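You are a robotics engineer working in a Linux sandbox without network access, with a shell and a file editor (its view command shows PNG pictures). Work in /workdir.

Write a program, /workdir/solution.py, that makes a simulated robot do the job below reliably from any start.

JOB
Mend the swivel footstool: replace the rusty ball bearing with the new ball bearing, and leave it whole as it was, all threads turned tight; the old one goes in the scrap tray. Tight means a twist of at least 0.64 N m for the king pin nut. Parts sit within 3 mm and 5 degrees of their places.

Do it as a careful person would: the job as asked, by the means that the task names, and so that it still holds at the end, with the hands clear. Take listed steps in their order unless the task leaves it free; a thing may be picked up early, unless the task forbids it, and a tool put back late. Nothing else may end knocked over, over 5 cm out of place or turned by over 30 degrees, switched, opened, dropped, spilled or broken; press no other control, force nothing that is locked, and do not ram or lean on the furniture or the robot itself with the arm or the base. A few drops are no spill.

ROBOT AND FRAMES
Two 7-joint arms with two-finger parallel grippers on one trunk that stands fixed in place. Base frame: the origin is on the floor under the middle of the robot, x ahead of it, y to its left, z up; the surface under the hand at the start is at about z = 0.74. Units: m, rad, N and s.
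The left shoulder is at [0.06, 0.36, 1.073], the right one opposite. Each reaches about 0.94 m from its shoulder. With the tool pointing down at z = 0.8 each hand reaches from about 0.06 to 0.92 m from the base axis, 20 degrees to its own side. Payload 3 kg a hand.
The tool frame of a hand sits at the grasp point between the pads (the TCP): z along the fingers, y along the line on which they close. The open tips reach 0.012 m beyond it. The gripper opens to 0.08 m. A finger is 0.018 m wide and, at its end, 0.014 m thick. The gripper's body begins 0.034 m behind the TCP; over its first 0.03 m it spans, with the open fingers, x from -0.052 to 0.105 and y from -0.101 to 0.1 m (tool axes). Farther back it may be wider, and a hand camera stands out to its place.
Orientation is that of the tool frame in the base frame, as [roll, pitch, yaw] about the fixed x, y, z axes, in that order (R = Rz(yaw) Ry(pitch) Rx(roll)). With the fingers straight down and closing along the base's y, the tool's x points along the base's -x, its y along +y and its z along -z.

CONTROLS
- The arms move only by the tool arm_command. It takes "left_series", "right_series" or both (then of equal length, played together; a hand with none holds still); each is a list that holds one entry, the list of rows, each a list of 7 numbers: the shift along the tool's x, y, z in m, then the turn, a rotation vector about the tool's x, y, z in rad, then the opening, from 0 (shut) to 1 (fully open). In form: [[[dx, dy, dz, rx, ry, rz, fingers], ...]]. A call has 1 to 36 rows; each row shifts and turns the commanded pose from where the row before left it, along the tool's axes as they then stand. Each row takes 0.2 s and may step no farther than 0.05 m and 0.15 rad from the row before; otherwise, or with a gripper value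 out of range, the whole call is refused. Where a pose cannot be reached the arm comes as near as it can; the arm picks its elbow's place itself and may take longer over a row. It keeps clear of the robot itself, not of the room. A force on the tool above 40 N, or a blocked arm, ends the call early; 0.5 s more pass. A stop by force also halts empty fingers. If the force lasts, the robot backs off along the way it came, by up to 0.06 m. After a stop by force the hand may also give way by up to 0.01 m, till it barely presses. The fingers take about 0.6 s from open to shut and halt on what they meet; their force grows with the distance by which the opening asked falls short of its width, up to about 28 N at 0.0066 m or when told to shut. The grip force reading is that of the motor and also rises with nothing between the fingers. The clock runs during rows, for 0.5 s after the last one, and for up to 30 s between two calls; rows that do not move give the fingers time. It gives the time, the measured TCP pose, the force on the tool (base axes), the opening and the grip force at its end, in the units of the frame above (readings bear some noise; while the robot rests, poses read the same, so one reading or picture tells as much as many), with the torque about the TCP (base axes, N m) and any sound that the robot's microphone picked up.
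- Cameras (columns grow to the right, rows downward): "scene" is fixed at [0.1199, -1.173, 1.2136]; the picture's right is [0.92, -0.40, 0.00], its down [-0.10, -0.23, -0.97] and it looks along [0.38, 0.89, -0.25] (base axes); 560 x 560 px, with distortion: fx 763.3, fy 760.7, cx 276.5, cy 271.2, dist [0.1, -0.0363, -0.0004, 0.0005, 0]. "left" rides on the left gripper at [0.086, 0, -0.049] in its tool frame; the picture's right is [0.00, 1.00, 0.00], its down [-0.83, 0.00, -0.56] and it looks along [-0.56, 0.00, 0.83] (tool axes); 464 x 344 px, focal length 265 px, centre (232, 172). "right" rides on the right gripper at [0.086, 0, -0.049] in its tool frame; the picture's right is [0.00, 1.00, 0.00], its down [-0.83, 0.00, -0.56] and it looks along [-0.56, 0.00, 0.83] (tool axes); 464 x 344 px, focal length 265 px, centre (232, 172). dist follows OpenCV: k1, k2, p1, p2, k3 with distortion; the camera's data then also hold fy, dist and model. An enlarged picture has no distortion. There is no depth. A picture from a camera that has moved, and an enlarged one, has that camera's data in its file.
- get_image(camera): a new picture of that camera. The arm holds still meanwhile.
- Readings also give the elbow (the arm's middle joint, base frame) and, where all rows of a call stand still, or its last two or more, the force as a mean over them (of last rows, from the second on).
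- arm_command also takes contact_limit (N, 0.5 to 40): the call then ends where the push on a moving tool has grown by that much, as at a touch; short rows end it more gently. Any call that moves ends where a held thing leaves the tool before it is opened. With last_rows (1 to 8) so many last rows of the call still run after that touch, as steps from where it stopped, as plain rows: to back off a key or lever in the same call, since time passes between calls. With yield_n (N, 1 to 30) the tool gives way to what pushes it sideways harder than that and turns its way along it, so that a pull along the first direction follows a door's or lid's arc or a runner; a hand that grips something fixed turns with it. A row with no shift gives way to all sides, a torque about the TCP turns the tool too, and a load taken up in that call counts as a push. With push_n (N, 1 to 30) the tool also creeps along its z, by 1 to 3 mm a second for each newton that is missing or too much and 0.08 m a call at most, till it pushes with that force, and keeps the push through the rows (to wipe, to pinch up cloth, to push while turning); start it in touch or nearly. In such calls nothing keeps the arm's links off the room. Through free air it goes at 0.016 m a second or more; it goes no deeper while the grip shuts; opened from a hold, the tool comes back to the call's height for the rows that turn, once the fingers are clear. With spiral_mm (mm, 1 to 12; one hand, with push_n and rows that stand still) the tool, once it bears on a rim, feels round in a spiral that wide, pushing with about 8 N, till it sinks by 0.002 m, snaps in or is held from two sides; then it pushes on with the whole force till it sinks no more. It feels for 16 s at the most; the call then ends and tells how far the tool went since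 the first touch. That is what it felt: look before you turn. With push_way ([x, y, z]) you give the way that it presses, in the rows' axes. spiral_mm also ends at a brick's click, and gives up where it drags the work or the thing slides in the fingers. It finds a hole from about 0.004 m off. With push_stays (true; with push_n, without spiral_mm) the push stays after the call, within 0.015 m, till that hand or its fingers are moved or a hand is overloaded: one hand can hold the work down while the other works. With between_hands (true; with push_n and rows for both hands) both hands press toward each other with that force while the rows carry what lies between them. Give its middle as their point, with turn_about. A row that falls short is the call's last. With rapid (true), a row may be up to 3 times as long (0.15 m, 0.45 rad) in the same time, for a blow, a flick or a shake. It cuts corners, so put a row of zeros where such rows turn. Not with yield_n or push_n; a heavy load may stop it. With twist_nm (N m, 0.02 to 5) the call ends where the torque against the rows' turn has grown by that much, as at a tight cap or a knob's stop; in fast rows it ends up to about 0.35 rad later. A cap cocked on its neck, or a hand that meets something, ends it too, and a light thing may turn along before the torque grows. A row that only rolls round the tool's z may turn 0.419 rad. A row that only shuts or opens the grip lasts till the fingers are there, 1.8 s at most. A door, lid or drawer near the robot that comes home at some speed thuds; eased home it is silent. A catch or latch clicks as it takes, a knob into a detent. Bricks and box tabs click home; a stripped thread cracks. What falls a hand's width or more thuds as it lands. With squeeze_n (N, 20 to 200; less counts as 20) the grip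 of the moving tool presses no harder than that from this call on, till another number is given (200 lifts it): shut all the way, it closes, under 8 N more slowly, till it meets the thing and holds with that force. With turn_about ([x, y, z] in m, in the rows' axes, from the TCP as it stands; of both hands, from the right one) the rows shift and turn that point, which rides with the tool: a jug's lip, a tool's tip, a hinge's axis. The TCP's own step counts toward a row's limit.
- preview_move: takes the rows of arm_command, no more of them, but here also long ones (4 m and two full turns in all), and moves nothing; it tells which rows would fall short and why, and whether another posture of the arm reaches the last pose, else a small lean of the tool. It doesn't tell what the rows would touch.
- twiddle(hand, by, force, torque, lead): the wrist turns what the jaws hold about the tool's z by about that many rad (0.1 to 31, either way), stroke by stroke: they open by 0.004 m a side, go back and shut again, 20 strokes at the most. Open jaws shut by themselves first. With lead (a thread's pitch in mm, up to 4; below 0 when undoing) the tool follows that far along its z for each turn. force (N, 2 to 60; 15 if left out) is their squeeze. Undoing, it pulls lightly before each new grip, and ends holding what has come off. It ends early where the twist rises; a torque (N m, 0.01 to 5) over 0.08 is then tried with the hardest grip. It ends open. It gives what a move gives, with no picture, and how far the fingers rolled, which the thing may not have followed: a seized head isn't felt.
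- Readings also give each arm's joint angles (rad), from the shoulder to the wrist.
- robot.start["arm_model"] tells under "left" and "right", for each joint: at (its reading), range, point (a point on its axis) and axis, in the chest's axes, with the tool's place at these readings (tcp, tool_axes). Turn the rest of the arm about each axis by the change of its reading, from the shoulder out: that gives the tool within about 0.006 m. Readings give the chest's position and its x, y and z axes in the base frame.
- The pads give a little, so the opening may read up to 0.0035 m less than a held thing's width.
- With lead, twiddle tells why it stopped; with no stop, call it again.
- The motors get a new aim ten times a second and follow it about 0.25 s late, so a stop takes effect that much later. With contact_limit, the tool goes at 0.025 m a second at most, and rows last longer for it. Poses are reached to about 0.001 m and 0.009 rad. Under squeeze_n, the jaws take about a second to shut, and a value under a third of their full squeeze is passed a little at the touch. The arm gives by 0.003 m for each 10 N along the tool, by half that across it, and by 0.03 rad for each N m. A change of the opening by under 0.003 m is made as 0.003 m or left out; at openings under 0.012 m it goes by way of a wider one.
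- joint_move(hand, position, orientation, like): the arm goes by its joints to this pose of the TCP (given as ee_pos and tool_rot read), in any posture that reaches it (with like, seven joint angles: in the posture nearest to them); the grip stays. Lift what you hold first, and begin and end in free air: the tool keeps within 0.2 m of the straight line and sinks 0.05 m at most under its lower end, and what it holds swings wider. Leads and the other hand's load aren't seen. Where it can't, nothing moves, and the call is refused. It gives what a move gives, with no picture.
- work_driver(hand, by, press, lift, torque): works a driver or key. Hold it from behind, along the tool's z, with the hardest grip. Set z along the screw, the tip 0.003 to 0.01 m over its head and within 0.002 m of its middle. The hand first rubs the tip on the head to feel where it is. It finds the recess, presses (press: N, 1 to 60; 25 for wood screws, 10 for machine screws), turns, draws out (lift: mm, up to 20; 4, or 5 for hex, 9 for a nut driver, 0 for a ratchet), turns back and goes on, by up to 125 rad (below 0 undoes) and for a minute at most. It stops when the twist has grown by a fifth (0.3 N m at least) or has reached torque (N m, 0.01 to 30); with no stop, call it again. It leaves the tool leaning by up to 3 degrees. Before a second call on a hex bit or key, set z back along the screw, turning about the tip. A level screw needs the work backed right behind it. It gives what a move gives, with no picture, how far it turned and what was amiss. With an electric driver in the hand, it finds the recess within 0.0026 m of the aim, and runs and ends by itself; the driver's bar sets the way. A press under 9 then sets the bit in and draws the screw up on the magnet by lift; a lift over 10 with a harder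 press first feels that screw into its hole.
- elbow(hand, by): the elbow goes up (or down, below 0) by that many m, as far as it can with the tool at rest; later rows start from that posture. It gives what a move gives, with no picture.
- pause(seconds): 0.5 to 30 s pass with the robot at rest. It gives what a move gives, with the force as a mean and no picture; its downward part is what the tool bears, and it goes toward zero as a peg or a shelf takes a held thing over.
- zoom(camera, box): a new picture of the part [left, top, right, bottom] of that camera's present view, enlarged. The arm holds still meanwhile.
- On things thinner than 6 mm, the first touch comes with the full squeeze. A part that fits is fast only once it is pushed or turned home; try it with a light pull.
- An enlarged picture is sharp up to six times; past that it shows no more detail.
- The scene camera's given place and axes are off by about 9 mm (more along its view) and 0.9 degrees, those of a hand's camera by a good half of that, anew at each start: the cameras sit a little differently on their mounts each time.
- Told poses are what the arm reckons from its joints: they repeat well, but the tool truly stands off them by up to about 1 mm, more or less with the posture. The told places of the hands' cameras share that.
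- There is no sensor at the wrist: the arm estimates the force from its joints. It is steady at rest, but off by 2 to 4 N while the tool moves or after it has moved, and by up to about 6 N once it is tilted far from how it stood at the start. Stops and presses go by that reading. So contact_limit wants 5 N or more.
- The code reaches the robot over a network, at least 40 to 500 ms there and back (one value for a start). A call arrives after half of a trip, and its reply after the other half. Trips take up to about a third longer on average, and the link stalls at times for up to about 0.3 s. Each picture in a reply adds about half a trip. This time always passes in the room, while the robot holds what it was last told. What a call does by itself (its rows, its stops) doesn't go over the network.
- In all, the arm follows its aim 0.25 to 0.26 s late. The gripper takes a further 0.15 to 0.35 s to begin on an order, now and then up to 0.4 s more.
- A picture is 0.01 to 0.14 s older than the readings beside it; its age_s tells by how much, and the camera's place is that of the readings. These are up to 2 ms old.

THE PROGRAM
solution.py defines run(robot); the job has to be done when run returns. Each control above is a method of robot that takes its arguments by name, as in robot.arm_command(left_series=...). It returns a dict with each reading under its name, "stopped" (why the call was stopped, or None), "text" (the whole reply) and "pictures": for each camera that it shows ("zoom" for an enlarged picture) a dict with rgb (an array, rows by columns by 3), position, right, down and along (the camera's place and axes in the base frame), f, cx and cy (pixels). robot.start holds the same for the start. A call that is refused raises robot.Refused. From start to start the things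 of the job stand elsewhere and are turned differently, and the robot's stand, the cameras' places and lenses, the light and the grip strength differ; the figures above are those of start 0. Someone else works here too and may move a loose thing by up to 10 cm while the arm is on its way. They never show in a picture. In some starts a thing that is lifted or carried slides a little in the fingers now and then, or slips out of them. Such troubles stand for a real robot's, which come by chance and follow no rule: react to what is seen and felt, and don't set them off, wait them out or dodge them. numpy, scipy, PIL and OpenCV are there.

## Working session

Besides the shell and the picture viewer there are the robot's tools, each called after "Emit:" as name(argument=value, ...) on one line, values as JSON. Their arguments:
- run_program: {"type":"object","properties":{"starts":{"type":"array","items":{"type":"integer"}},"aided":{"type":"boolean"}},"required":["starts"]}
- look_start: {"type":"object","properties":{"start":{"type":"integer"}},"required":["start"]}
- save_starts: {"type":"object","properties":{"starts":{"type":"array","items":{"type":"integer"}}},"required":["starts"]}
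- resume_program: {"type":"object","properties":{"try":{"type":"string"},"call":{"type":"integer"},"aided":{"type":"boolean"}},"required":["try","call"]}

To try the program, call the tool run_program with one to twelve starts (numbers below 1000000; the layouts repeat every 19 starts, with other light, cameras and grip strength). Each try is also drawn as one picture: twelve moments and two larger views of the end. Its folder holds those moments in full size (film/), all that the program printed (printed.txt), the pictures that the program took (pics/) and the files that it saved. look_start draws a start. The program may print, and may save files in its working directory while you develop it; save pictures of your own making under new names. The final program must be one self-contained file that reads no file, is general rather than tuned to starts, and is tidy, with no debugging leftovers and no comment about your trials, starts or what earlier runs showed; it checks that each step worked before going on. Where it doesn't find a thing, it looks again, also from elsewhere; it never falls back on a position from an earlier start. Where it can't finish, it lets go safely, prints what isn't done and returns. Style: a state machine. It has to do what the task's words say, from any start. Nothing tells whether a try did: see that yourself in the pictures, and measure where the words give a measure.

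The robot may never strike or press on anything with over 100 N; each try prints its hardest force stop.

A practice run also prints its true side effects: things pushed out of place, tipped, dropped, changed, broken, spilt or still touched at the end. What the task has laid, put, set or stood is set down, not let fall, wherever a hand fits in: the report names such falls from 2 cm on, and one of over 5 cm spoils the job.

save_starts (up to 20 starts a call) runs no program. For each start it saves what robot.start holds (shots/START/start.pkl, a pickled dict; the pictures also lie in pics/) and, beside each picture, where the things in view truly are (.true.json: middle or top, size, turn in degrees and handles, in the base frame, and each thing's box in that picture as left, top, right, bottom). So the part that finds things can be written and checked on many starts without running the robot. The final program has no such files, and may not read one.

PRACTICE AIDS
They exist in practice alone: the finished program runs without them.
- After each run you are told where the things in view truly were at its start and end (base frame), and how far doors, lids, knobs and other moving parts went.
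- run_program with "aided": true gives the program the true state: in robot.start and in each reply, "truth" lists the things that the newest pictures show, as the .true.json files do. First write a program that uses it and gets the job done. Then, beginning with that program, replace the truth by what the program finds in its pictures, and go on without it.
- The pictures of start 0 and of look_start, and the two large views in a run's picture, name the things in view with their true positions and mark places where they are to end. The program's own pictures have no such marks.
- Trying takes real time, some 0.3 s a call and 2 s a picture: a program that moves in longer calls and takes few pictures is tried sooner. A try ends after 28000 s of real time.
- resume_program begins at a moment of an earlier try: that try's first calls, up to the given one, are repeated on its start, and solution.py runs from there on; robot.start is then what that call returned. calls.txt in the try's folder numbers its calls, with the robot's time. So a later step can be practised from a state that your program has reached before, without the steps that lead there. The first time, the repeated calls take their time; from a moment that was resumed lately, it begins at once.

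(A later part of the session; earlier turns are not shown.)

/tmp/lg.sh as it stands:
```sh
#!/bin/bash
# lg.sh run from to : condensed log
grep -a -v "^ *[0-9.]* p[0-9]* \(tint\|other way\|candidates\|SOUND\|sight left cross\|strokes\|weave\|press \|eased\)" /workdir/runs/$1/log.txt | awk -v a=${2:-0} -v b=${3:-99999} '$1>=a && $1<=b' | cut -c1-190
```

```bash
cd /workdir && for d in runs/050_start*; do echo == $d; grep -a -E "strokes|twists|eased|jaw offset|drawn|weave|jaw in|slid|SETBACK|STOP" $d/log.txt | cut -c1-250 | head -40; done | head -260
```

```text
== runs/050_start101
 109.3 p31 grip seat (-0.7 -0.1 8.0|-0.3° t0.3) q0.73 slide [-0.1 -0.  -0. ] -0.4° w 0.0298 TRUE(415 589 802 33.0° tilt 0)
 177.0 p44 grip spanner (-81.5 -3.3 -7.0|180.0° t0.6) q0.86 slide [ 0.6 -1.7  0. ] 0.4° w 0.017 TRUE(467 10 785 -137.0° tilt 1)
 206.0 p47 grip spanner (-82.4 -2.6 -5.8|180.0° t1.3) q0.85 slide [-0.3  0.2  0. ] 1.1° w 0.017 TRUE(466 10 929 -137.0° tilt 1)
 206.0 p47 strokes [(39, 40), (-21, 45)] failed 0
 210.5 p48 strokes [(39, 40), (-21, 45)] failed 0
 213.9 p49 grip spanner (-82.3 -2.8 -5.5|179.3° t1.5) q0.82 slide [ 0.2 -1.2 -0.1] 0.2° w 0.017 TRUE(570 447 899 -89.0° tilt 2)
 227.2 p49 weave 5.1 [-0.9 -0.8 -1.5]
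 228.6 p49 jaw in 1.3 [-1.8  2.3 -1.8]
 228.6 p50 grip spanner (-82.4 -2.7 -5.0|179.0° t1.8) q0.89 slide [-0.  -0.4  0. ] 0.4° w 0.017 TRUE(575 425 883 -89.0° tilt 2)
 228.6 p50 jaw offset [ 0.02  1.36 -0.39] turn -0.6
 256.7 p50 twists [0.   0.96 1.34 1.3  1.42 1.28 0.93 0.75 0.47 0.35 0.15 0.38 0.44] to 39.6° right [-1.1 -7.1 31.8] widths [0.  0.3 0.3 0.3 0.3 0.3 0.3 0.3 0.3 0.  0.  0. ]
 258.5 p50 eased 0.017 [ 0.8  0.4 -0.4] [-0.35  0.15  0.03]
 258.5 p51 grip spanner (-82.3 -2.7 -5.6|179.0° t1.5) q0.94 slide [ 0.1 -0.3  0. ] -0.0° w 0.017 TRUE(518 403 884 -50.0° tilt 2)
 258.5 p51 slid [-1.81  0.81]
 261.6 p51 drawn [-1.1 -0.6 -2.6]
 279.9 p51 SETBACK it found no way there; nothing moved Traceback (most recent call last):
 292.8 p52 grip spanner (-82.1 -2.8 -5.9|179.1° t1.4) q0.96 slide [ 0.2 -0.3  0. ] -0.3° w 0.017 TRUE(661 572 785 20.0° tilt 2)
 513.6 p58 left STOP it has come off its thread and is still held (578.4 332.9 902.1|97.7° t0.5) [ 0.5 -0.6  0.2]
 521.0 p59 grip nut (1.0 0.2 -3.1|-30.4° t0.5) q1.00 slide [1.  0.2 1.9] -0.1° w 0.0163 TRUE(760 516 786 -78.0° tilt 1)
 548.8 p62 grip cross (0.8 0.3 -4.5|-45.0° t0.0) q0.83 slide [ 1.2  0.1 -0.1] -0.0° w 0.0512 TRUE(445 111 783 -78.0° tilt 0)
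 577.5 p65 grip ring (-0.2 0.1 -3.4|-0.0° t0.5) q1.00 slide [ 0.2 -0.2 -0.2] -0.2° w 0.0541 TRUE(805 410 784 -39.0° tilt 0)
 609.1 p69 grip rusty bearing (0.1 0.1 -4.6|-0.0° t0.2) q0.95 slide [0.1 0.6 0.2] 0.1° w 0.048 TRUE(639 -137 789 -51.0° tilt 0)
 636.2 p72 grip new bearing (-0.1 0.1 -2.5|0.0° t0.2) q1.00 slide [-0.3  0.3  0.9] -0.2° w 0.0486 TRUE(579 332 941 -54.0° tilt 0)
 666.7 p76 grip ring (0.3 0.1 -3.4|0.0° t0.2) q0.97 slide [0.  0.3 1.8] -0.2° w 0.0538 TRUE(578 332 941 -47.0° tilt 0)
 702.5 p80 grip cross (1.7 0.3 -4.9|-44.7° t0.2) q0.83 slide [2.4 0.3 0.2] -0.1° w 0.0515 TRUE(580 332 941 -37.0° tilt 0)
 733.6 p84 grip nut (0.2 0.2 -5.2|-29.8° t0.8) q0.94 slide [ 0.2 -0.4  0.6] 0.1° w 0.016 TRUE(580 332 941 12.0° tilt 1)
 906.6 p90 left STOP the twist at the wrist rose to the torque asked for (577.0 332.4 888.5|-80.0° t0.3) [-1.8 -0.6 -0.4]
 931.8 p94 grip spanner (-82.0 -2.5 -4.6|179.6° t1.0) q0.91 slide [ 0.8 -1.   0. ] 0.9° w 0.0173 TRUE(662 573 929 21.0° tilt 1)
 931.8 p94 strokes [(-24, -26), (36, -50)] failed 0
 938.7 p95 strokes [(-25, -26), (35, -50)] failed 0
 942.3 p96 grip spanner (-82.1 -2.9 -4.1|179.8° t1.4) q0.84 slide [-0.2 -0.1  0. ] 0.3° w 0.0173 TRUE(677 388 898 -154.0° tilt 2)
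 948.7 p96 weave 18.8 [ 0.4 -1.6 -2. ]
 964.6 p96 weave 2.1 [ 0.6 -2.7 -2.7]
 965.6 p96 jaw in 1.2 [ 2.5  0.2 -1.9]
 965.6 p97 grip spanner (-82.1 -3.3 -4.0|-179.9° t1.8) q0.93 slide [0. 0. 0.] 0.1° w 0.0173 TRUE(660 374 883 -154.0° tilt 2)
 965.6 p97 jaw offset [ 0.86  0.81 -0.12] turn 0.5
 989.1 p97 twists [0.   0.34 0.52 0.88 0.93 0.92 1.16 1.13 1.18 1.32] to 20.6° right [-5.  -4.6 32. ] widths [0. 0. 0. 0. 0. 0. 0. 0. 0.]
 990.5 p97 eased 0.0173 [ 2.2 -1.1 -0.6] [-0.09  0.15 -0.03]
 990.5 p98 grip spanner (-81.8 -4.0 -3.8|179.6° t1.7) q0.92 slide [ 0.3 -1.4  0. ] 0.2° w 0.0173 TRUE(668 349 884 -170.0° tilt 2)
 990.5 p98 slid [0.96 0.81]
== runs/050_start102
 109.3 p31 grip seat (-0.1 0.1 8.2|-0.1° t0.1) q0.67 slide [-0.   0.4  0. ] -0.0° w 0.03 TRUE(445 529 802 24.0° tilt 0)
 183.4 p44 grip spanner (-81.9 -4.0 -6.2|179.9° t0.6) q0.96 slide [-0.1 -1.7  0. ] 0.6° w 0.0174 TRUE(469 -15 785 162.0° tilt 1)
 214.1 p47 grip spanner (-81.6 -3.1 -5.5|-179.8° t1.4) q0.90 slide [ 0.4 -0.4  0. ] 1.3° w 0.0174 TRUE(471 -15 928 162.0° tilt 1)
 214.1 p47 strokes [(-50, 45), (10, 45)] failed 0
 218.0 p48 strokes [(-50, 45), (10, 45)] failed 0
 221.5 p49 grip spanner (-81.4 -3.1 -5.8|-179.8° t1.1) q0.91 slide [0.1 0.  0. ] -0.3° w 0.0174 TRUE(700 169 899 175.0° tilt 2)
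 230.1 p49 weave 18.3 [ 0.7 -0.3 -1.5]
 242.1 p49 weave 5.0 [ 2.4  0.  -1. ]
 243.4 p49 jaw in 0.3 [ 3.  -1.4 -3.2]
 243.4 p50 grip spanner (-81.3 -3.2 -5.6|-179.7° t1.4) q0.96 slide [0.1 0.  0. ] 0.2° w 0.0174 TRUE(677 166 883 175.0° tilt 2)
 243.4 p50 jaw offset [0.63 0.36 0.19] turn 0.2
 270.8 p50 twists [ 0.    0.3   1.43  1.56  1.39  1.19  0.97  0.65  0.48  0.27  0.14  0.18 -0.06  0.1   0.12] to 45.0° right [ 4.4  1.4 31.9] widths [0.  0.2 0.5 0.5 0.2 0.  0.  0.  0.  0.  0.  0.  0.  0. ]
 271.8 p50 eased 0.0174 [-0.4 -2.4 -0.6] [ 0.23 -0.02  0.12]
 271.8 p51 grip spanner (-80.8 -3.0 -5.9|-179.9° t1.2) q0.89 slide [ 0.7 -0.1  0. ] -0.0° w 0.0174 TRUE(655 232 884 -141.0° tilt 2)
 271.8 p51 slid [-0.27  1.68]
 274.9 p51 drawn [ 0.3 -2.8 -1.5]
 294.5 p52 grip spanner (-80.8 -3.1 -5.7|-179.8° t1.3) q0.92 slide [ 0.6 -0.   0. ] 0.1° w 0.0174 TRUE(614 395 784 4.0° tilt 2)
 518.2 p58 left STOP it has come off its thread and is still held (583.2 172.1 900.4|120.5° t0.4) [ 1.2 -2.3  1. ]
 537.5 p59 grip nut (0.7 0.1 -1.9|-30.1° t0.7) q0.98 slide [ 0.7 -0.1  3.1] -0.6° w 0.0165 TRUE(445 320 787 -6.0° tilt 1)
 566.4 p62 grip cross (0.1 0.1 -5.6|-44.5° t0.5) q0.91 slide [-0.   0.  -0.1] 0.0° w 0.0512 TRUE(685 545 782 1.0° tilt 0)
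 596.8 p65 grip ring (0.3 0.0 -3.9|-0.1° t0.1) q1.00 slide [ 0.1  0.2 -0.5] -0.2° w 0.0549 TRUE(386 80 783 -49.0° tilt 0)
 624.9 p68 grip rusty bearing (-0.4 0.1 -5.0|-0.2° t0.3) q1.00 slide [-0.1  0.4  0. ] -0.1° w 0.0493 TRUE(460 -25 784 -45.0° tilt 0)
 659.2 p72 grip rusty bearing (-1.1 -0.3 -4.3|0.0° t0.4) q0.98 slide [-0.1 -0.7  0.3] -0.0° w 0.0493 TRUE(693 -275 788 -99.0° tilt 0)
 691.5 p75 grip new bearing (0.2 0.1 -4.6|-0.2° t0.2) q1.00 slide [0.1 0.1 0.8] -0.0° w 0.0493 TRUE(586 174 942 -109.0° tilt 0)
 724.1 p79 grip ring (0.0 0.0 -3.1|0.3° t0.5) q0.99 slide [ 0.1 -0.2  1.4] -0.2° w 0.0552 TRUE(585 171 941 -42.0° tilt 0)
 755.5 p83 grip cross (0.8 0.1 -4.9|-44.7° t0.3) q0.85 slide [ 0.3 -0.   0.4] -0.1° w 0.0515 TRUE(585 172 940 -42.0° tilt 0)
 795.9 p87 grip nut (-0.7 0.0 -3.9|-29.9° t0.3) q0.89 slide [-0.6 -0.   0.7] -0.0° w 0.0165 TRUE(585 171 941 -5.0° tilt 0)
 976.2 p93 left STOP the twist at the wrist rose to the torque asked for (585.1 171.5 888.3|-37.2° t0.1) [ 0.6 -2.9  0.5]
1001.5 p97 grip spanner (-81.8 -3.0 -5.0|-179.6° t1.2) q0.95 slide [0.1 0.3 0. ] 1.1° w 0.0174 TRUE(615 395 928 4.0° tilt 1)
1001.5 p97 strokes [(23, -50), (-37, -14)] failed 0
1003.8 p97 left STOP stopped in row 8 (left hand): the held thing left the tool; the commanded pose is now the measured one (611.9 355.4 936.8|-116.4° t0.5) [ 1.3 -1.4  1.7]
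1003.8 p97 SETBACK the spanner slipped out of the fingers 
1049.5 p104 grip spanner (-81.5 2.8 -5.2|179.9° t1.7) q0.90 slide [0.1 1.2 0. ] 1.4° w 0.0174 TRUE(622 364 929 59.0° tilt 179)
1049.5 p104 strokes [(-9, -42), (51, -50)] failed 0
1055.6 p105 strokes [(-9, -42), (51, -50)] failed 0
1059.4 p106 grip spanner (-83.4 2.8 -7.2|179.9° t0.2) q0.85 slide [-2. -0.  0.] -1.4° w 0.0171 TRUE(676 239 896 -141.0° tilt 178)
1072.4 p106 weave 5.1 [ 1.6 -1.1 -3.4]
1073.8 p106 jaw in 1.0 [ 2.8  1.1 -2.3]
1073.8 p107 grip spanner (-83.4 3.4 -6.5|180.0° t0.7) q0.93 slide [0.  0.7 0. ] 0.5° w 0.0171 TRUE(657 230 880 -141.0° tilt 180)
1073.8 p107 jaw offset [ 0.62 -0.62  0.24] turn 0.1
== runs/050_start103
 118.3 p31 grip seat (-0.6 0.0 8.1|-0.6° t0.1) q0.71 slide [-0.1  0.6 -0.2] -0.1° w 0.03 TRUE(429 560 803 28.0° tilt 0)
 192.9 p44 grip spanner (-82.5 -3.4 -5.9|-180.0° t0.3) q0.91 slide [-0.  -1.5  0. ] 0.3° w 0.0174 TRUE(468 6 784 -167.0° tilt 1)
 222.7 p47 grip spanner (-82.6 -3.0 -5.6|179.4° t1.4) q0.93 slide [-0.1 -1.7  0. ] 1.2° w 0.0174 TRUE(469 6 929 -167.0° tilt 1)
 222.7 p47 strokes [(45, 27), (-15, 45)] failed 0
 227.2 p48 strokes [(45, 27), (-15, 45)] failed 0
 231.1 p49 grip spanner (-82.8 -3.0 -5.3|179.0° t1.6) q0.97 slide [-0.2 -0.5  0. ] 0.2° w 0.0174 TRUE(578 344 899 -88.0° tilt 2)
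 245.5 p49 weave 4.6 [ 0.3  1.1 -0.9]
 246.9 p49 jaw in 1.2 [-0.7  3.5 -0.2]
 246.9 p50 grip spanner (-82.8 -3.1 -4.6|178.7° t2.1) q0.95 slide [ 0.1 -0.6  0. ] 0.5° w 0.0174 TRUE(583 323 883 -87.0° tilt 2)
 246.9 p50 jaw offset [-0.3   1.23 -0.08] turn -0.5
 270.9 p50 twists [0.   1.18 1.55 1.47 1.53 1.26 0.9  0.69 0.72] to 27.0° right [-3.7 -4.8 32.4] widths [0.  0.2 0.7 0.4 0.2 0.2 0.  0. ]
 271.9 p50 eased 0.0174 [-2.1 -0.6  0.1] [ 0.11  0.08 -0.24]
 271.9 p51 grip spanner (-82.6 -2.8 -4.6|178.7° t2.1) q0.95 slide [ 0.3 -0.3  0. ] 0.5° w 0.0174 TRUE(543 312 883 -62.0° tilt 2)
 271.9 p51 slid [-2.22  1.81]
 275.1 p51 drawn [11.7 -6.9 -0.5]
 277.3 p51 left STOP stopped in row 6 (left hand): the held thing left the tool; the commanded pose is now the measured one (524.9 326.4 914.5|117.6° t2.1) [ 0.3  0.1 -0.1]
 277.3 p51 SETBACK the spanner slipped out of the fingers 
 428.3 p68 grip spanner (-81.9 -2.9 -5.3|-179.1° t1.1) q0.93 slide [0.1 1.2 0. ] 1.1° w 0.0174 TRUE(666 446 928 8.0° tilt 1)
 428.3 p68 strokes [(42, 29), (-18, 45)] failed 1
 435.5 p69 strokes [(8, 45)] failed 1
 444.6 p70 grip spanner (-81.9 -3.0 -5.4|-179.2° t1.0) q0.89 slide [ 0.1 -0.2  0. ] -0.1° w 0.0174 TRUE(645 331 899 -123.0° tilt 2)
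 457.9 p70 weave 4.8 [-0.2  0.8  0. ]
 460.4 p70 jaw in 1.4 [1.6 6.6 0. ]
 460.4 p71 grip spanner (-81.9 -3.1 -5.0|-179.7° t1.3) q0.93 slide [-0.  -0.9  0. ] 0.3° w 0.0174 TRUE(637 310 883 -123.0° tilt 2)
 460.4 p71 jaw offset [ 1.02  0.95 -0.52] turn -0.6
 490.8 p71 twists [ 0.    0.13  0.21  0.1   0.14  0.21  0.11  0.18  0.05  0.23  0.15 -0.03  0.13  0.16  0.25] to 45.0° right [-3.  -4.6 33.9] widths [0. 0. 0. 0. 0. 0. 0. 0. 0. 0. 0. 0. 0. 0.]
 491.8 p71 eased 0.0174 [ 2.5  0.9 -0.1] [-0.33  0.07  0.05]
 491.8 p72 grip spanner (-81.8 -3.2 -4.2|-180.0° t1.8) q0.95 slide [ 0.2 -1.3  0. ] 0.8° w 0.0174 TRUE(567 323 883 -78.0° tilt 2)
 491.8 p72 slid [-1.04  1.15]
 495.8 p72 drawn [-0.9  0.5 -0.1]
 518.6 p73 grip spanner (-83.7 -3.5 -3.8|-178.8° t2.1) q0.96 slide [-1.8 -0.   0. ] 1.1° w 0.0174 TRUE(632 456 785 10.0° tilt 1)
 735.0 p79 left STOP it has come off its thread and is still held (586.8 232.3 900.5|124.7° t0.1) [-0.8  0.2 -1.2]
 751.0 p80 grip nut (0.8 0.0 -1.4|-30.2° t0.2) q1.00 slide [0.8 0.  3.6] -0.2° w 0.0166 TRUE(655 560 786 108.0° tilt 0)
 786.1 p83 grip cross (-0.1 0.1 -5.5|-44.9° t0.2) q0.84 slide [-0.1  0.1 -0.3] -0.1° w 0.0514 TRUE(371 81 782 -87.0° tilt 0)
 814.5 p86 grip ring (0.2 -0.0 -4.4|0.4° t0.4) q1.00 slide [ 0.2  0.5 -0.1] -0.2° w 0.0556 TRUE(774 380 783 -25.0° tilt 0)
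 844.4 p89 grip rusty bearing (-0.1 -0.0 -3.9|-0.1° t0.1) q0.99 slide [-0.4  0.   0.4] -0.1° w 0.0496 TRUE(491 -24 784 -69.0° tilt 0)
 862.3 p91 SETBACK the rusty bearing is not where it was 
 892.1 p96 grip rusty bearing (-0.6 -0.5 -4.6|0.1° t0.2) q0.94 slide [-0.7 -0.3  0. ] -0.3° w 0.0489 TRUE(643 -206 789 -110.0° tilt 0)
 932.1 p99 grip new bearing (0.2 0.0 -3.4|0.2° t0.4) q1.00 slide [0.1 0.1 1.2] -0.1° w 0.0483 TRUE(588 233 940 -90.0° tilt 0)
 964.0 p103 grip ring (-0.2 0.0 -3.2|-0.1° t0.2) q1.00 slide [ 0.3 -0.2  1.3] -0.1° w 0.0556 TRUE(587 233 940 -41.0° tilt 0)
== runs/050_start108
 109.2 p31 grip seat (0.0 0.1 9.5|-0.2° t0.1) q0.61 slide [ 0.1 -0.1  0.1] -0.0° w 0.0301 TRUE(401 606 803 36.0° tilt 0)
 176.7 p44 grip spanner (-81.9 -3.1 -6.9|-179.9° t0.1) q0.87 slide [ 0.4 -0.6  0. ] 0.1° w 0.0175 TRUE(468 11 785 -137.0° tilt 1)
 206.1 p47 grip spanner (-83.0 -3.0 -6.4|179.5° t0.6) q0.86 slide [-1.3 -1.4  0. ] 0.6° w 0.0175 TRUE(467 9 930 -137.0° tilt 1)
 206.1 p47 strokes [(48, 25), (-12, 45)] failed 0
 210.2 p48 strokes [(48, 25), (-12, 45)] failed 0
 214.1 p49 grip spanner (-83.4 -2.9 -5.1|179.5° t1.4) q0.98 slide [-0.4  0.1  0. ] 0.9° w 0.0175 TRUE(564 368 898 -83.0° tilt 2)
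 227.2 p49 weave 4.9 [-1.6 -0.6 -1. ]
 228.6 p49 jaw in 1.3 [-1.4  3.3 -1.6]
 228.6 p50 grip spanner (-83.5 -2.7 -4.9|179.4° t1.6) q0.90 slide [0.  0.1 0. ] 0.1° w 0.0175 TRUE(572 348 883 -84.0° tilt 3)
 228.6 p50 jaw offset [-0.38  1.31  0.17] turn -0.1
 251.3 p50 twists [0.   0.57 1.44 1.53 1.38 1.18 0.97 0.92 0.85] to 25.2° right [-1.6 -5.5 31.8] widths [0.  0.3 0.3 0.3 0.3 0.  0.  0. ]
 252.3 p50 eased 0.0175 [ 0.3  3.5 -1. ] [-0.26 -0.02 -0.18]
 252.3 p51 grip spanner (-83.3 -2.4 -6.6|179.4° t0.5) q0.96 slide [0.  0.5 0. ] -1.0° w 0.0175 TRUE(536 335 885 -60.0° tilt 3)
 252.3 p51 slid [-1.93  0.71]
 255.5 p51 drawn [14.4 -8.9 -1.2]
 258.0 p51 left STOP stopped in row 8 (left hand): the held thing left the tool; the commanded pose is now the measured one (515.8 349.9 923.0|119.7° t1.6) [-0.8 -0.9 -0.1]
 258.0 p51 SETBACK the spanner slipped out of the fingers 
 322.4 p60 SETBACK the fingers missed the spanner 
 377.9 p65 left STOP stopped in row 4 (left hand): the force on the tool passed its limit at 40 N (the readings are from after the stop); the commanded pose is now the mea (595.7 484.8 762.1|13.3° t17.4) [ 0.5 -1.3 -2. ]
 471.1 p76 SETBACK the cross is not where it was 
 507.6 p83 grip spanner (-81.6 -2.5 -5.4|180.0° t1.6) q0.81 slide [ 0. -0.  0.] 1.2° w 0.0175 TRUE(624 491 929 -166.0° tilt 1)
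 507.6 p83 strokes [(38, 29), (-22, 45)] failed 1
 510.6 p84 strokes [(6, 45)] failed 1
 514.5 p85 grip spanner (-81.4 -2.6 -5.9|-180.0° t1.3) q0.83 slide [ 0.2 -0.   0. ] -0.4° w 0.0175 TRUE(602 400 899 -116.0° tilt 2)
 528.8 p85 weave 4.4 [-0.3 -0.5 -0.6]
 531.2 p85 jaw in 1.6 [ 0.4  4.6 -0.5]
 531.2 p86 grip spanner (-81.6 -3.0 -5.6|179.6° t1.5) q0.90 slide [-0.1 -0.9  0. ] 0.2° w 0.0175 TRUE(598 378 883 -117.0° tilt 2)
 531.2 p86 jaw offset [ 1.08  1.   -0.42] turn -0.7
 560.5 p86 twists [0.   0.66 0.7  0.59 0.26 0.4  0.48 0.44 0.08 0.41 0.53 0.17 0.08 0.22 0.32] to 45.0° right [-0.1 -3.5 32.5] widths [0. 0. 0. 0. 0. 0. 0. 0. 0. 0. 0. 0. 0. 0.]
 561.5 p86 eased 0.0175 [-0.6  2.  -2. ] [ 0.15  0.42 -0.08]
 561.5 p87 grip spanner (-81.5 -2.7 -5.5|-180.0° t1.5) q0.90 slide [-0.1 -0.1  0. ] 0.3° w 0.0175 TRUE(527 383 884 -72.0° tilt 2)
 561.5 p87 slid [-1.41  0.93]
 564.6 p87 drawn [-0.3 -2.2 -0.3]
 586.6 p88 grip spanner (-81.6 -3.2 -5.6|-180.0° t1.5) q0.87 slide [-0.2 -0.6  0. ] 0.2° w 0.0175 TRUE(600 514 785 17.0° tilt 2)
 787.0 p94 left STOP it has come off its thread and is still held (555.5 295.3 901.7|98.6° t0.6) [-1.  -1.9 -1.3]
 799.4 p95 grip nut (0.9 -0.0 -3.5|-30.0° t0.5) q1.00 slide [ 0.9 -0.1  1.5] -0.2° w 0.0164 TRUE(685 455 786 -82.0° tilt 1)
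 826.7 p98 grip cross (0.5 0.1 -4.9|45.2° t0.5) q0.82 slide [ 0.9  0.1 -0.4] -0.2° w 0.0514 TRUE(370 80 782 -87.0° tilt 0)
 855.9 p101 grip ring (0.2 0.0 -5.3|0.3° t0.5) q1.00 slide [ 0.2 -0.2 -0.4] -0.3° w 0.0546 TRUE(776 395 783 -16.0° tilt 0)
 885.7 p104 grip rusty bearing (-0.1 0.0 -4.7|0.0° t0.1) q0.99 slide [-0.4  0.3  0.1] -0.1° w 0.049 TRUE(505 -10 784 -62.0° tilt 0)
 917.1 p106 right STOP stopped in row 4 (right hand): the held thing left the tool; the commanded pose is now the measured one (554.3 -82.5 936.7|22.3° t0.3) [-0.9  2.9 -1.8]
== runs/050_start114
 132.0 p31 grip seat (-0.4 0.0 8.1|-0.3° t0.2) q0.78 slide [ 0.2 -0.   0.1] -0.1° w 0.0299 TRUE(444 530 803 24.0° tilt 0)
 219.5 p44 grip spanner (-82.2 -2.4 -5.9|179.9° t0.9) q0.92 slide [-0.4 -0.5  0. ] 0.8° w 0.0173 TRUE(438 13 786 -45.0° tilt 1)
 262.1 p47 grip spanner (-81.7 -2.6 -4.2|180.0° t2.2) q0.93 slide [ 0.6 -0.1  0. ] 2.0° w 0.0173 TRUE(438 13 930 -45.0° tilt 1)
 262.1 p47 strokes [(-47, 45), (13, 45)] failed 0
 270.9 p48 strokes [(-47, 45), (13, 45)] failed 0
 275.4 p49 grip spanner (-81.7 -2.7 -4.1|179.8° t2.3) q0.91 slide [ 0.  -0.4  0. ] 0.1° w 0.0173 TRUE(697 160 899 177.0° tilt 3)
 288.7 p49 weave 19.0 [-0.2  0.  -1.4]
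 301.2 p49 weave 2.0 [-2.2  0.5 -1.5]
 303.6 p49 jaw in 1.5 [ 5.8  0.5 -3. ]
 303.6 p50 grip spanner (-81.6 -3.0 -3.7|179.7° t2.7) q0.93 slide [ 0.1 -0.5  0. ] 0.3° w 0.0173 TRUE(675 157 886 177.0° tilt 3)
 303.6 p50 jaw offset [ 1.63 -0.19  1.57] turn -0.0
 335.9 p50 twists [0.   0.73 1.45 1.6  1.57 1.53 1.28 0.98 0.59 0.37 0.18 0.24 0.36 0.28 0.29] to 45.0° right [ 6.8  1.2 33.8] widths [0.  0.3 0.3 0.3 0.3 0.3 0.  0.  0.  0.  0.  0.  0.  0. ]
 337.2 p50 eased 0.0173 [ 1.9  2.3 -0.7] [0.01 0.04 0.  ]
 337.2 p51 grip spanner (-81.2 -2.4 -4.0|179.7° t2.4) q0.90 slide [0.5 0.  0. ] 0.1° w 0.0173 TRUE(651 222 887 -139.0° tilt 3)
 337.2 p51 slid [0.28 1.99]
 340.8 p51 drawn [-1.3  2.7 -1.6]
 356.6 p52 grip spanner (-81.3 -2.7 -4.0|179.7° t2.4) q0.82 slide [ 0.5 -0.2  0. ] 0.1° w 0.0173 TRUE(619 379 786 -177.0° tilt 2)
 574.9 p58 left STOP it has come off its thread and is still held (582.1 160.6 900.6|110.7° t0.2) [-1.6  2.6  0.3]
 586.8 p59 grip nut (1.5 0.1 -1.9|-30.1° t0.2) q0.99 slide [1.5 0.  3.1] 0.2° w 0.0166 TRUE(461 320 788 -66.0° tilt 0)
 626.2 p62 grip cross (0.0 0.1 -5.4|-45.0° t0.1) q0.96 slide [0.  0.3 0.3] 0.1° w 0.0511 TRUE(671 530 783 -89.0° tilt 0)
 658.5 p65 grip ring (-0.1 0.1 -3.8|-0.0° t0.5) q1.00 slide [-0.   0.3 -0.3] 0.1° w 0.0547 TRUE(370 81 783 -94.0° tilt 0)
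 690.4 p68 grip rusty bearing (-0.2 0.1 -5.1|-0.1° t0.4) q1.00 slide [-0.1 -0.6  0.4] 0.2° w 0.0493 TRUE(460 -25 785 -100.0° tilt 0)
 730.2 p72 grip rusty bearing (-0.0 0.2 -3.8|0.1° t0.1) q0.94 slide [-0.1  0.8  0.2] 0.1° w 0.0493 TRUE(641 -253 789 -139.0° tilt 1)
 765.2 p75 grip new bearing (0.1 0.1 -3.0|0.1° t0.5) q1.00 slide [ 0.1 -0.   1. ] 0.1° w 0.0493 TRUE(583 159 941 -137.0° tilt 0)
 799.1 p79 grip ring (0.2 0.1 -4.2|-0.1° t0.1) q1.00 slide [-0.1 -0.7  1.4] 0.0° w 0.0551 TRUE(582 159 941 -88.0° tilt 0)
 840.6 p83 grip cross (-0.1 -0.0 -5.0|-135.1° t0.4) q0.83 slide [-0.2 -0.5  1.2] 0.0° w 0.0511 TRUE(582 160 940 -45.0° tilt 0)
 884.7 p87 grip nut (-0.3 0.1 -5.0|-30.1° t0.2) q0.92 slide [-0.4  0.3  0.4] -0.0° w 0.0162 TRUE(582 160 942 -66.0° tilt 0)
1077.0 p93 left STOP the twist at the wrist rose to the torque asked for (582.0 160.4 889.8|-98.5° t0.2) [-1.6  0.6  0.5]
1102.7 p97 grip spanner (-81.9 -3.1 -5.2|179.5° t1.1) q0.96 slide [ 0.4 -2.   0. ] 1.0° w 0.0173 TRUE(620 378 929 -177.0° tilt 1)
1102.7 p97 strokes [(-35, -16), (25, -50)] failed 0
1106.5 p98 strokes [(-36, -16), (24, -50)] failed 0
1111.1 p99 grip spanner (-82.1 -2.9 -4.9|179.3° t1.3) q0.90 slide [-0.1 -0.2  0. ] 0.2° w 0.0173 TRUE(694 183 898 -171.0° tilt 2)
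1131.6 p99 weave 4.3 [-1.8  1.9 -1.7]
1134.2 p99 jaw in 1.7 [ 3.1  2.8 -1.6]
1134.2 p100 grip spanner (-82.1 -2.2 -4.8|179.2° t1.3) q0.95 slide [0.  0.6 0. ] 0.0° w 0.0173 TRUE(674 173 883 -172.0° tilt 2)
1134.2 p100 jaw offset [ 1.99 -0.48 -0.34] turn -0.3
1156.5 p100 twists [0.   0.36 0.59 0.73 0.92 0.95 1.03] to 16.0° right [-6.9 -4.2 33.1] widths [0. 0. 0. 0. 0. 0.]
1158.1 p100 eased 0.0173 [-0.2 -0.9  1. ] [ 0.07 -0.38  0.02]
1158.1 p101 grip spanner (-81.8 -3.4 -4.6|179.1° t1.5) q0.95 slide [ 0.3 -0.7  0. ] 0.2° w 0.0173 TRUE(674 154 884 175.0° tilt 3)
1158.1 p101 slid [1.48 1.04]
== runs/050_start127
 124.1 p31 grip seat (-0.5 -0.2 8.0|-0.6° t0.2) q0.61 slide [-0.4  0.1  0.1] -0.2° w 0.0299 TRUE(416 590 803 33.0° tilt 0)
 198.1 p44 grip spanner (-83.1 -2.9 -7.0|179.6° t0.5) q0.87 slide [-0.7 -0.9  0. ] 0.3° w 0.0175 TRUE(468 10 785 -137.0° tilt 0)
 232.4 p47 grip spanner (-81.0 -2.9 -3.9|179.8° t2.0) q0.74 slide [ 0.7 -0.5 -0.1] 1.8° w 0.0175 TRUE(468 12 929 -137.0° tilt 1)
 232.4 p47 strokes [(47, 25), (-13, 45)] failed 0
 237.3 p48 strokes [(47, 25), (-13, 45)] failed 0
 241.7 p49 grip spanner (-81.1 -2.9 -3.7|179.7° t2.2) q0.96 slide [-0.1 -0.2  0. ] 0.1° w 0.0175 TRUE(565 368 899 -84.0° tilt 3)
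 252.4 p49 weave 15.5 [ 0.5 -1.1 -1. ]
 268.2 p49 weave 4.8 [-0.4 -1.5  0.3]
 269.7 p49 jaw in 0.3 [-2.9 -1.5  0.7]
 269.7 p50 grip spanner (-80.8 -2.3 -0.7|179.7° t4.3) q0.92 slide [0.4 0.6 0. ] 2.1° w 0.0175 TRUE(573 347 883 -84.0° tilt 1)
 269.7 p50 jaw offset [-0.75  0.62  2.47] turn -0.1
 295.3 p50 twists [0.   0.47 1.43 1.48 1.5  1.25 0.97 0.49 0.52] to 25.2° right [-4.8 -6.4 33. ] widths [0.  0.4 0.5 0.7 0.5 0.5 0.2 0.2]
 296.4 p50 eased 0.0175 [-0.7 -0.7 -1.6] [-0.12 -0.25 -0.09]
 296.4 p51 grip spanner (-81.0 -2.0 -2.2|179.3° t3.2) q0.93 slide [0.2 0.4 0. ] 1.1° w 0.0175 TRUE(537 334 884 -61.0° tilt 1)
 296.4 p51 slid [-2.06 -0.89]
 299.9 p51 drawn [1.4 0.8 0.3]
 308.0 p52 grip spanner (-71.6 4.3 -25.8|178.8° t13.9) q0.23 slide [5.4 6.  0.1] -16.0° w 0.0172 TRUE(521 346 927 -60.0° tilt 3)
 317.7 p52 SETBACK it found no way there; nothing moved Traceback (most recent call last):
 317.7 p53 grip spanner (-75.3 -6.6 -13.3|179.6° t4.7) q0.32 slide [ 4.8 -3.9  0. ] -6.8° w 0.0172 TRUE(577 359 1091 -179.0° tilt 0)
 319.8 p53 SETBACK it found no way there; nothing moved Traceback (most recent call last):
 319.8 p54 grip spanner (-72.2 -5.3 -20.9|179.4° t10.3) q0.28 slide [ 6.3 -2.9  0.1] -12.4° w 0.0172 TRUE(577 358 1090 -178.0° tilt 0)
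 321.7 p54 SETBACK it found no way there; nothing moved Traceback (most recent call last):
 321.7 p55 grip spanner (-66.6 -4.4 -31.5|179.2° t18.5) q0.31 slide [ 8.  -2.1  0.5] -20.6° w 0.0172 TRUE(577 359 1090 -179.0° tilt 1)
 323.6 p55 SETBACK it found no way there; nothing moved Traceback (most recent call last):
 323.6 p56 grip spanner (-77.5 -7.7 -10.0|179.5° t2.3) q0.27 slide [ 3.1 -5.   0. ] -4.5° w 0.0172 TRUE(577 359 1089 -179.0° tilt 0)
 325.6 p56 SETBACK it found no way there; nothing moved Traceback (most recent call last):
 325.6 p57 grip spanner (-78.9 -3.6 11.8|179.6° t12.9) q0.32 slide [ 1.4 -0.8  0.3] 10.8° w 0.0172 TRUE(577 359 1090 -179.0° tilt 1)
 327.4 p57 SETBACK it found no way there; nothing moved Traceback (most recent call last):
 327.4 p58 grip spanner (-72.4 -5.4 -20.8|179.1° t10.1) q0.29 slide [ 6.2 -3.4  0. ] -12.2° w 0.0172 TRUE(578 358 1090 -179.0° tilt 0)
 329.4 p58 SETBACK it found no way there; nothing moved Traceback (most recent call last):
 329.4 p59 grip spanner (-75.2 -6.9 -14.1|179.9° t5.3) q0.31 slide [ 4.7 -3.8  0. ] -7.4° w 0.0172 TRUE(577 358 1090 -179.0° tilt 0)
 331.3 p59 SETBACK it found no way there; nothing moved Traceback (most recent call last):
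 331.3 p60 grip spanner (-78.8 -3.0 11.6|179.8° t12.8) q0.28 slide [ 1.6 -0.   0.2] 10.7° w 0.0172 TRUE(576 359 1090 -179.0° tilt 1)
 333.3 p60 SETBACK it found no way there; nothing moved Traceback (most recent call last):
 333.3 p61 grip spanner (-72.1 -5.2 -20.7|179.1° t10.2) q0.31 slide [ 6.4 -3.1  0.2] -12.4° w 0.0172 TRUE(577 358 1090 -179.0° tilt 0)
 335.3 p61 SETBACK it found no way there; nothing moved Traceback (most recent call last):
 335.3 p62 grip spanner (-72.3 -5.2 -20.3|179.2° t9.9) q0.31 slide [ 6.3 -3.1  0.2] -12.0° w 0.0172 TRUE(577 358 1090 -179.0° tilt 0)
 337.2 p62 SETBACK it found no way there; nothing moved Traceback (most recent call last):
 337.2 p63 grip spanner (-78.2 -7.7 -8.6|179.6° t1.3) q0.27 slide [ 2.5 -5.  -0. ] -3.5° w 0.0172 TRUE(577 359 1090 -179.0° tilt 0)
 339.3 p63 SETBACK it found no way there; nothing moved Traceback (most recent call last):
== runs/050_start89
 113.1 p31 grip seat (-0.5 -0.1 9.0|0.1° t0.2) q0.69 slide [-0.3 -0.3  0. ] -0.1° w 0.0298 TRUE(399 605 803 36.0° tilt 0)
 180.8 p44 grip spanner (-82.2 -2.5 -7.2|179.3° t0.2) q0.87 slide [ 0.2 -1.4  0. ] 0.3° w 0.0173 TRUE(468 11 785 -137.0° tilt 1)
 209.6 p46 left STOP stopped in row 4 (left hand): the held thing left the tool; the commanded pose is now the measured one (459.9 6.4 871.7|43.6° t0.0) [-0.3  1.8 -2. ]
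 209.6 p46 SETBACK the spanner slipped out of the fingers 
 245.0 p52 grip spanner (-82.6 -2.7 -4.7|-179.8° t2.3) q0.93 slide [-0.7 -0.9 -0.4] 2.3° w 0.0173 TRUE(466 9 930 -131.0° tilt 1)
 245.0 p52 strokes [(47, 25), (-13, 45)] failed 0
 249.6 p53 strokes [(47, 25), (-13, 45)] failed 0
 253.4 p54 grip spanner (-82.5 -2.8 -4.8|-179.9° t2.3) q0.93 slide [ 0.1 -0.1  0. ] -0.0° w 0.0173 TRUE(565 369 900 -84.0° tilt 4)
 266.6 p54 weave 4.5 [-2.2  0.9 -1.8]
 269.1 p54 jaw in 1.6 [-4.1  6.5  0. ]
 269.1 p55 grip spanner (-82.5 -2.4 -4.4|-180.0° t2.6) q0.93 slide [-0.   0.3  0. ] 0.3° w 0.0173 TRUE(574 348 884 -84.0° tilt 3)
 269.1 p55 jaw offset [-0.24  1.58 -0.08] turn -0.0
 291.7 p55 twists [0.   0.64 1.43 1.56 1.36 1.18 0.79 0.71 0.46] to 25.2° right [-3.5 -7.6 33.8] widths [0.  0.2 0.2 0.2 0.2 0.  0.  0. ]
```

```bash
cd /workdir && /tmp/lg.sh 050_start103 270 430 | grep -v ELBOW | grep -v JOINTS | head -70; echo; /tmp/lg.sh 050_start108 252 400 | grep -v ELBOW | grep -v JOINTS | head -80
```

```text
 270.9 p50 twists [0.   1.18 1.55 1.47 1.53 1.26 0.9  0.69 0.72] to 27.0° right [-3.7 -4.8 32.4] widths [0.  0.2 0.7 0.4 0.2 0.2 0.  0. ]
 271.9 p51 grip spanner (-82.6 -2.8 -4.6|178.7° t2.1) q0.95 slide [ 0.3 -0.3  0. ] 0.5° w 0.0174 TRUE(543 312 883 -62.0° tilt 2)
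 271.9 p51 slid [-2.22  1.81]
 275.1 p51 drawn [11.7 -6.9 -0.5]
 277.3 p51 left STOP stopped in row 6 (left hand): the held thing left the tool; the commanded pose is now the measured one (524.9 326.4 914.5|117.6° t2.1) [ 0.3  0.1 -0.1]
 277.3 p51 SETBACK the spanner slipped out of the fingers 
 277.3 p51 STATE recover call 179 real 423 rss 117
 287.7 p51 UNWIND left (525.3 326.4 944.1|117.6° t2.1) [ 1.87  0.17 -1.78  2.47  0.2   0.74  1.98]
 291.6 p51 UNWINDING left (580.1 360.5 1099.8|0.0° t0.1) [ 2.21  0.17 -2.25  2.12  0.15  1.14 -0.11]
 300.4 p53 sight left spanner (580.0 245.1 796.2|-60.8° t3.7) q0.58 off [-2.5 -8.2 18.3] TRUE(540 315 871 -61.0° tilt 11)
 300.4 p54 sight left spanner (490.1 420.3 737.2|-19.1° t0.5) q0.49 off [ 0.8 -3.5 11.2] TRUE(540 315 871 -61.0° tilt 11)
 300.4 p55 sight left spanner (631.0 166.4 743.7|-60.6° t1.5) q0.36 off [-2.9 -8.  -1.4] TRUE(540 315 871 -61.0° tilt 11)
 300.4 p56 sight left spanner (488.5 416.5 730.0|116.5° t43.3) q0.60 off [-4.  -2.2 -5. ] TRUE(540 315 871 -61.0° tilt 11)
 311.0 p57 sight left spanner (486.2 414.4 759.0|116.9° t54.0) q0.15 off [-2.3 -2.  28.9] TRUE(540 315 871 -61.0° tilt 11)
 315.1 p58 sight left spanner (583.1 238.2 894.0|-32.6° t46.3) q0.44 off [ 0.8 -0.5 -3.3] TRUE(540 315 871 -61.0° tilt 11)
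 315.1 p59 sight left spanner (493.8 149.6 823.2|-111.2° t45.2) q0.42 off [ 4.1 -1.6  2.6] TRUE(540 315 871 -61.0° tilt 11)
 315.1 p60 sight left spanner (583.7 237.1 894.8|-62.8° t17.0) q0.93 off [ 0.1 -1.  -1.4] TRUE(540 315 871 -61.0° tilt 11)
 348.0 p61 sight left spanner (584.4 235.5 888.9|-62.3° t14.7) q0.92 off [ 0.6 -1.6 -5.9] TRUE(540 315 871 -61.0° tilt 11)
 348.0 p61 both views (584.7 235.5 890.1|-62.2° t13.7) [0.87 0.91] low 110.8
 355.7 p62 STATE tidy call 212 real 528 rss 132
 355.7 p62 pinch left (535.5 325.6 873.1|-61.4° t0.0) along -104 of (584.7 235.5 890.1|-62.2° t13.7)
 371.2 p62 lowered False -1.1 tips 120.0
 372.8 p62 closed on spanner 0.0172 22.3 (102.9 -0.5 17.8|-1.1° t13.6) [-0.9 -0.7  0.1]
 381.6 p62 peek 223 [([0.785, 0.46, 0.904], 8.0, 11)]
 393.1 p62 arc 114 of 118 (656.9 440.4 769.9|7.7° t0.2) [ 0.4  0.4 -0.5]
 394.7 p62 laid out None (654.6 440.1 755.0|7.7° t0.1) (655.0 440.0 753.6|7.7° t0.0) 0.017 [ 0.7  0.2 -0.1]
 399.1 p62 STATE recover call 230 real 577 rss 132
 405.1 p64 sight left spanner (758.6 459.5 747.9|7.7° t3.0) q0.87 off [-0.4  0.2 -0.5] TRUE(667 446 745 8.0° tilt 1)
 410.2 p65 STATE tidy call 238 real 592 rss 132
 410.2 p65 STATE loosen_nut call 238 real 592 rss 132
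 416.9 p67 sight left spanner (757.1 459.6 747.3|8.1° t0.2) q0.86 off [-1.5  0.1  0.9] TRUE(667 446 745 8.0° tilt 1)
 421.8 p67 lowered False -0.4 tips 1.2
 423.4 p67 closed on spanner 0.0174 21.7 (-82.0 -3.4 -7.0|-179.6° t0.1) [0.5 0.6 0.7]
 426.2 p67 STATE loosen_nut call 246 real 607 rss 132
 428.3 p68 grip spanner (-81.9 -2.9 -5.3|-179.1° t1.1) q0.93 slide [0.1 1.2 0. ] 1.1° w 0.0174 TRUE(666 446 928 8.0° tilt 1)

 252.3 p51 grip spanner (-83.3 -2.4 -6.6|179.4° t0.5) q0.96 slide [0.  0.5 0. ] -1.0° w 0.0175 TRUE(536 335 885 -60.0° tilt 3)
 252.3 p51 slid [-1.93  0.71]
 255.5 p51 drawn [14.4 -8.9 -1.2]
 258.0 p51 left STOP stopped in row 8 (left hand): the held thing left the tool; the commanded pose is now the measured one (515.8 349.9 923.0|119.7° t1.6) [-0.8 -0.9 -0.1]
 258.0 p51 SETBACK the spanner slipped out of the fingers 
 258.0 p51 STATE recover call 172 real 401 rss 117
 268.2 p51 UNWIND left (515.8 349.7 952.9|119.7° t1.6) [ 1.94  0.26 -1.9   2.5   0.32  0.76  1.89]
 272.2 p51 UNWINDING left (580.4 360.0 1100.3|-0.2° t0.1) [ 2.22  0.16 -2.26  2.11  0.14  1.14 -0.11]
 282.6 p53 sight left spanner (468.4 445.9 761.4|-25.8° t0.5) q0.46 off [ 2.  -2.9  9.6] TRUE(529 341 874 -59.0° tilt 5)
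 282.6 p54 sight left spanner (464.8 447.9 761.8|121.3° t2.6) q0.50 off [-0.1  0.1 -1.5] TRUE(529 341 874 -59.0° tilt 5)
 282.6 p55 sight left spanner (618.7 263.8 749.5|52.4° t0.9) q0.41 off [ 0.5 -0.6 -2.6] TRUE(529 341 874 -59.0° tilt 5)
 282.6 p56 sight left spanner (466.7 442.8 747.5|122.7° t41.9) q0.63 off [-0.3  0.8 -5.8] TRUE(529 341 874 -59.0° tilt 5)
 292.7 p57 sight left spanner (464.1 455.5 746.9|119.9° t46.0) q0.13 off [-2.6 12.6 -0.5] TRUE(529 341 874 -59.0° tilt 5)
 295.1 p58 sight left spanner (575.7 264.8 889.7|-58.1° t44.1) q0.68 off [  2.7  -7.1 -18.5] TRUE(529 341 874 -59.0° tilt 5)
 297.9 p59 sight left spanner (568.7 272.6 898.0|-58.4° t45.8) q0.90 off [-7.1  7.8  8.2] TRUE(529 341 874 -59.0° tilt 5)
 297.9 p59 both views (575.7 264.9 892.0|-57.8° t38.5) [0.53 0.68] low 23.3
 303.9 p60 STATE tidy call 201 real 455 rss 117
 303.9 p60 pinch left (578.2 260.9 901.7|-58.4° t0.0) along 6 of (575.7 264.9 892.0|-57.8° t38.5)
 317.3 p60 lowered False -0.9 tips 148.7
 319.2 p60 closed on spanner 0.0 16.7 (-4.7 -0.3 -8.9|0.7° t38.6) [ 0.4 -1.5 -0.2]
 322.4 p60 SETBACK the fingers missed the spanner 
 322.4 p60 STATE recover call 208 real 476 rss 117
 328.5 p62 sight left spanner (590.4 347.0 771.9|-54.2° t1.8) q0.44 off [ 0.4 -1.1  2.6] TRUE(529 341 874 -59.0° tilt 5)
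 328.5 p63 sight left spanner (586.7 271.2 862.1|-66.2° t34.5) q0.70 off [ 1.5  0.7 -3.3] TRUE(529 341 874 -59.0° tilt 5)
 338.9 p64 sight left spanner (574.1 262.1 890.3|-63.4° t29.5) q0.79 off [-12.6  -9.1  28.2] TRUE(529 341 874 -59.0° tilt 5)
 338.9 p64 both views (573.0 260.9 898.2|-63.7° t14.8) [0.91 0.69] low 104.7
 342.1 p65 STATE tidy call 221 real 503 rss 117
 342.1 p65 pinch left (527.1 350.9 873.5|-63.0° t0.0) along -104 of (573.0 260.9 898.2|-63.7° t14.8)
 355.0 p65 lowered False -1.1 tips 120.4
 356.6 p65 closed on spanner 0.0171 21.4 (101.0 -0.1 25.5|-0.4° t14.6) [-0.2 -0.6  1.4]
 365.2 p65 peek 230 [([0.72, 0.515, 0.896], 13.0, 56)]
 376.5 p65 arc 114 of 118 (598.0 485.7 769.1|13.1° t0.3) [-0.6 -1.7 -0.3]
 377.9 p65 left STOP stopped in row 4 (left hand): the force on the tool passed its limit at 40 N (the readings are from after the stop); the commanded pose is now the mea (595.7 484.8 762.1
 377.9 p65 laid out stopped in row 4 (left hand): the force on the tool passed its limit at 40 N (the readings are from after the stop); the commanded pose is now the measured one (595.7 484
 382.1 p65 STATE recover call 237 real 559 rss 117
 388.6 p67 sight left spanner (699.1 509.5 747.9|10.7° t3.2) q0.77 off [-0.4  0.1  0.5] TRUE(609 492 745 11.0° tilt 1)
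 399.2 p68 sight left spanner (697.4 509.0 750.9|11.1° t2.4) q0.78 off [-1.7 -0.5  3. ] TRUE(609 492 745 11.0° tilt 1)
 399.2 p68 both views (698.6 509.2 748.4|10.8° t13.3) [0.9  0.73] low -3.1
```

```bash
cd /workdir && grep -a -h "held thing left" runs/04[4-9]_*/log.txt runs/050*/log.txt | cut -c1-220 | awk '{print $1,$3,$(NF-7),$(NF-6),$(NF-5),$(NF-4),$(NF-3)}' | head -60; ls runs | tail -50 | tr '\n' ' '
```

```text
658.8 left (676.1 189.9 879.0|-14.9° t0.1) [
716.8 right one (672.9 -188.9 935.3|8.7° t0.2)
171.1 right one (619.4 -94.1 858.3|101.0° t0.1)
577.0 left (504.7 245.5 935.2|-14.6° t0.6) [-2.2
1078.0 left one (624.0 394.0 771.3|-176.1° t0.1)
1197.1 right (431.0 -212.9 1007.4|27.5° t27.7) [
1197.1 SETBACK the commanded pose is now
1376.1 left one (611.5 284.2 922.8|81.7° t1.3)
813.9 left (459.7 5.2 894.7|-47.7° t0.4) [
842.5 left (460.1 4.2 787.4|-45.1° t0.0) [
171.7 right (557.1 -209.4 852.8|103.8° t0.1) [
377.0 left (742.5 320.0 940.8|-8.6° t2.3) [
406.1 left one (760.3 380.4 936.9|-148.2° t0.2)
1340.1 left one (770.7 273.1 940.1|103.1° t1.8)
167.4 right (487.8 -135.5 787.3|98.9° t0.1) [
1003.8 left (611.9 355.4 936.8|-116.4° t0.5) [
1118.0 left (549.5 134.4 938.6|7.6° t0.3) [
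277.3 left (524.9 326.4 914.5|117.6° t2.1) [
258.0 left one (515.8 349.9 923.0|119.7° t1.6)
917.1 right one (554.3 -82.5 936.7|22.3° t0.3)
968.6 left one (672.4 53.6 940.5|-13.6° t0.3)
1383.7 left one (479.8 92.1 939.1|-11.2° t1.0)
209.6 left (459.9 6.4 871.7|43.6° t0.0) [-0.3
327.6 left (613.3 285.6 940.7|48.7° t2.4) [
405.7 left (784.8 529.4 980.3|12.8° t0.1) [
1293.2 right one (469.2 -45.2 940.5|10.2° t0.3)
042_start62 042_start63 042_start64 042_start65 042_start66 042_start67 042_start68 042_start69 042_start70 043_start64 044_start67 045_start67 046_start61 046_start62 046_start64 046_start67 046_start71 046_start72 046_start73 046_start74 046_start75 046_start76 046_start77 046_start78 047_start76 048_start79 048_start80 048_start81 048_start82 048_start83 048_start84 048_start85 048_start86 048_start87 048_start88 048_start89 048_start90 049_start89 050_start101 050_start102 050_start103 050_start108 050_start114 050_start127 050_start89 050_start92 050_start93 050_start95 050_start96 050_start98 
```

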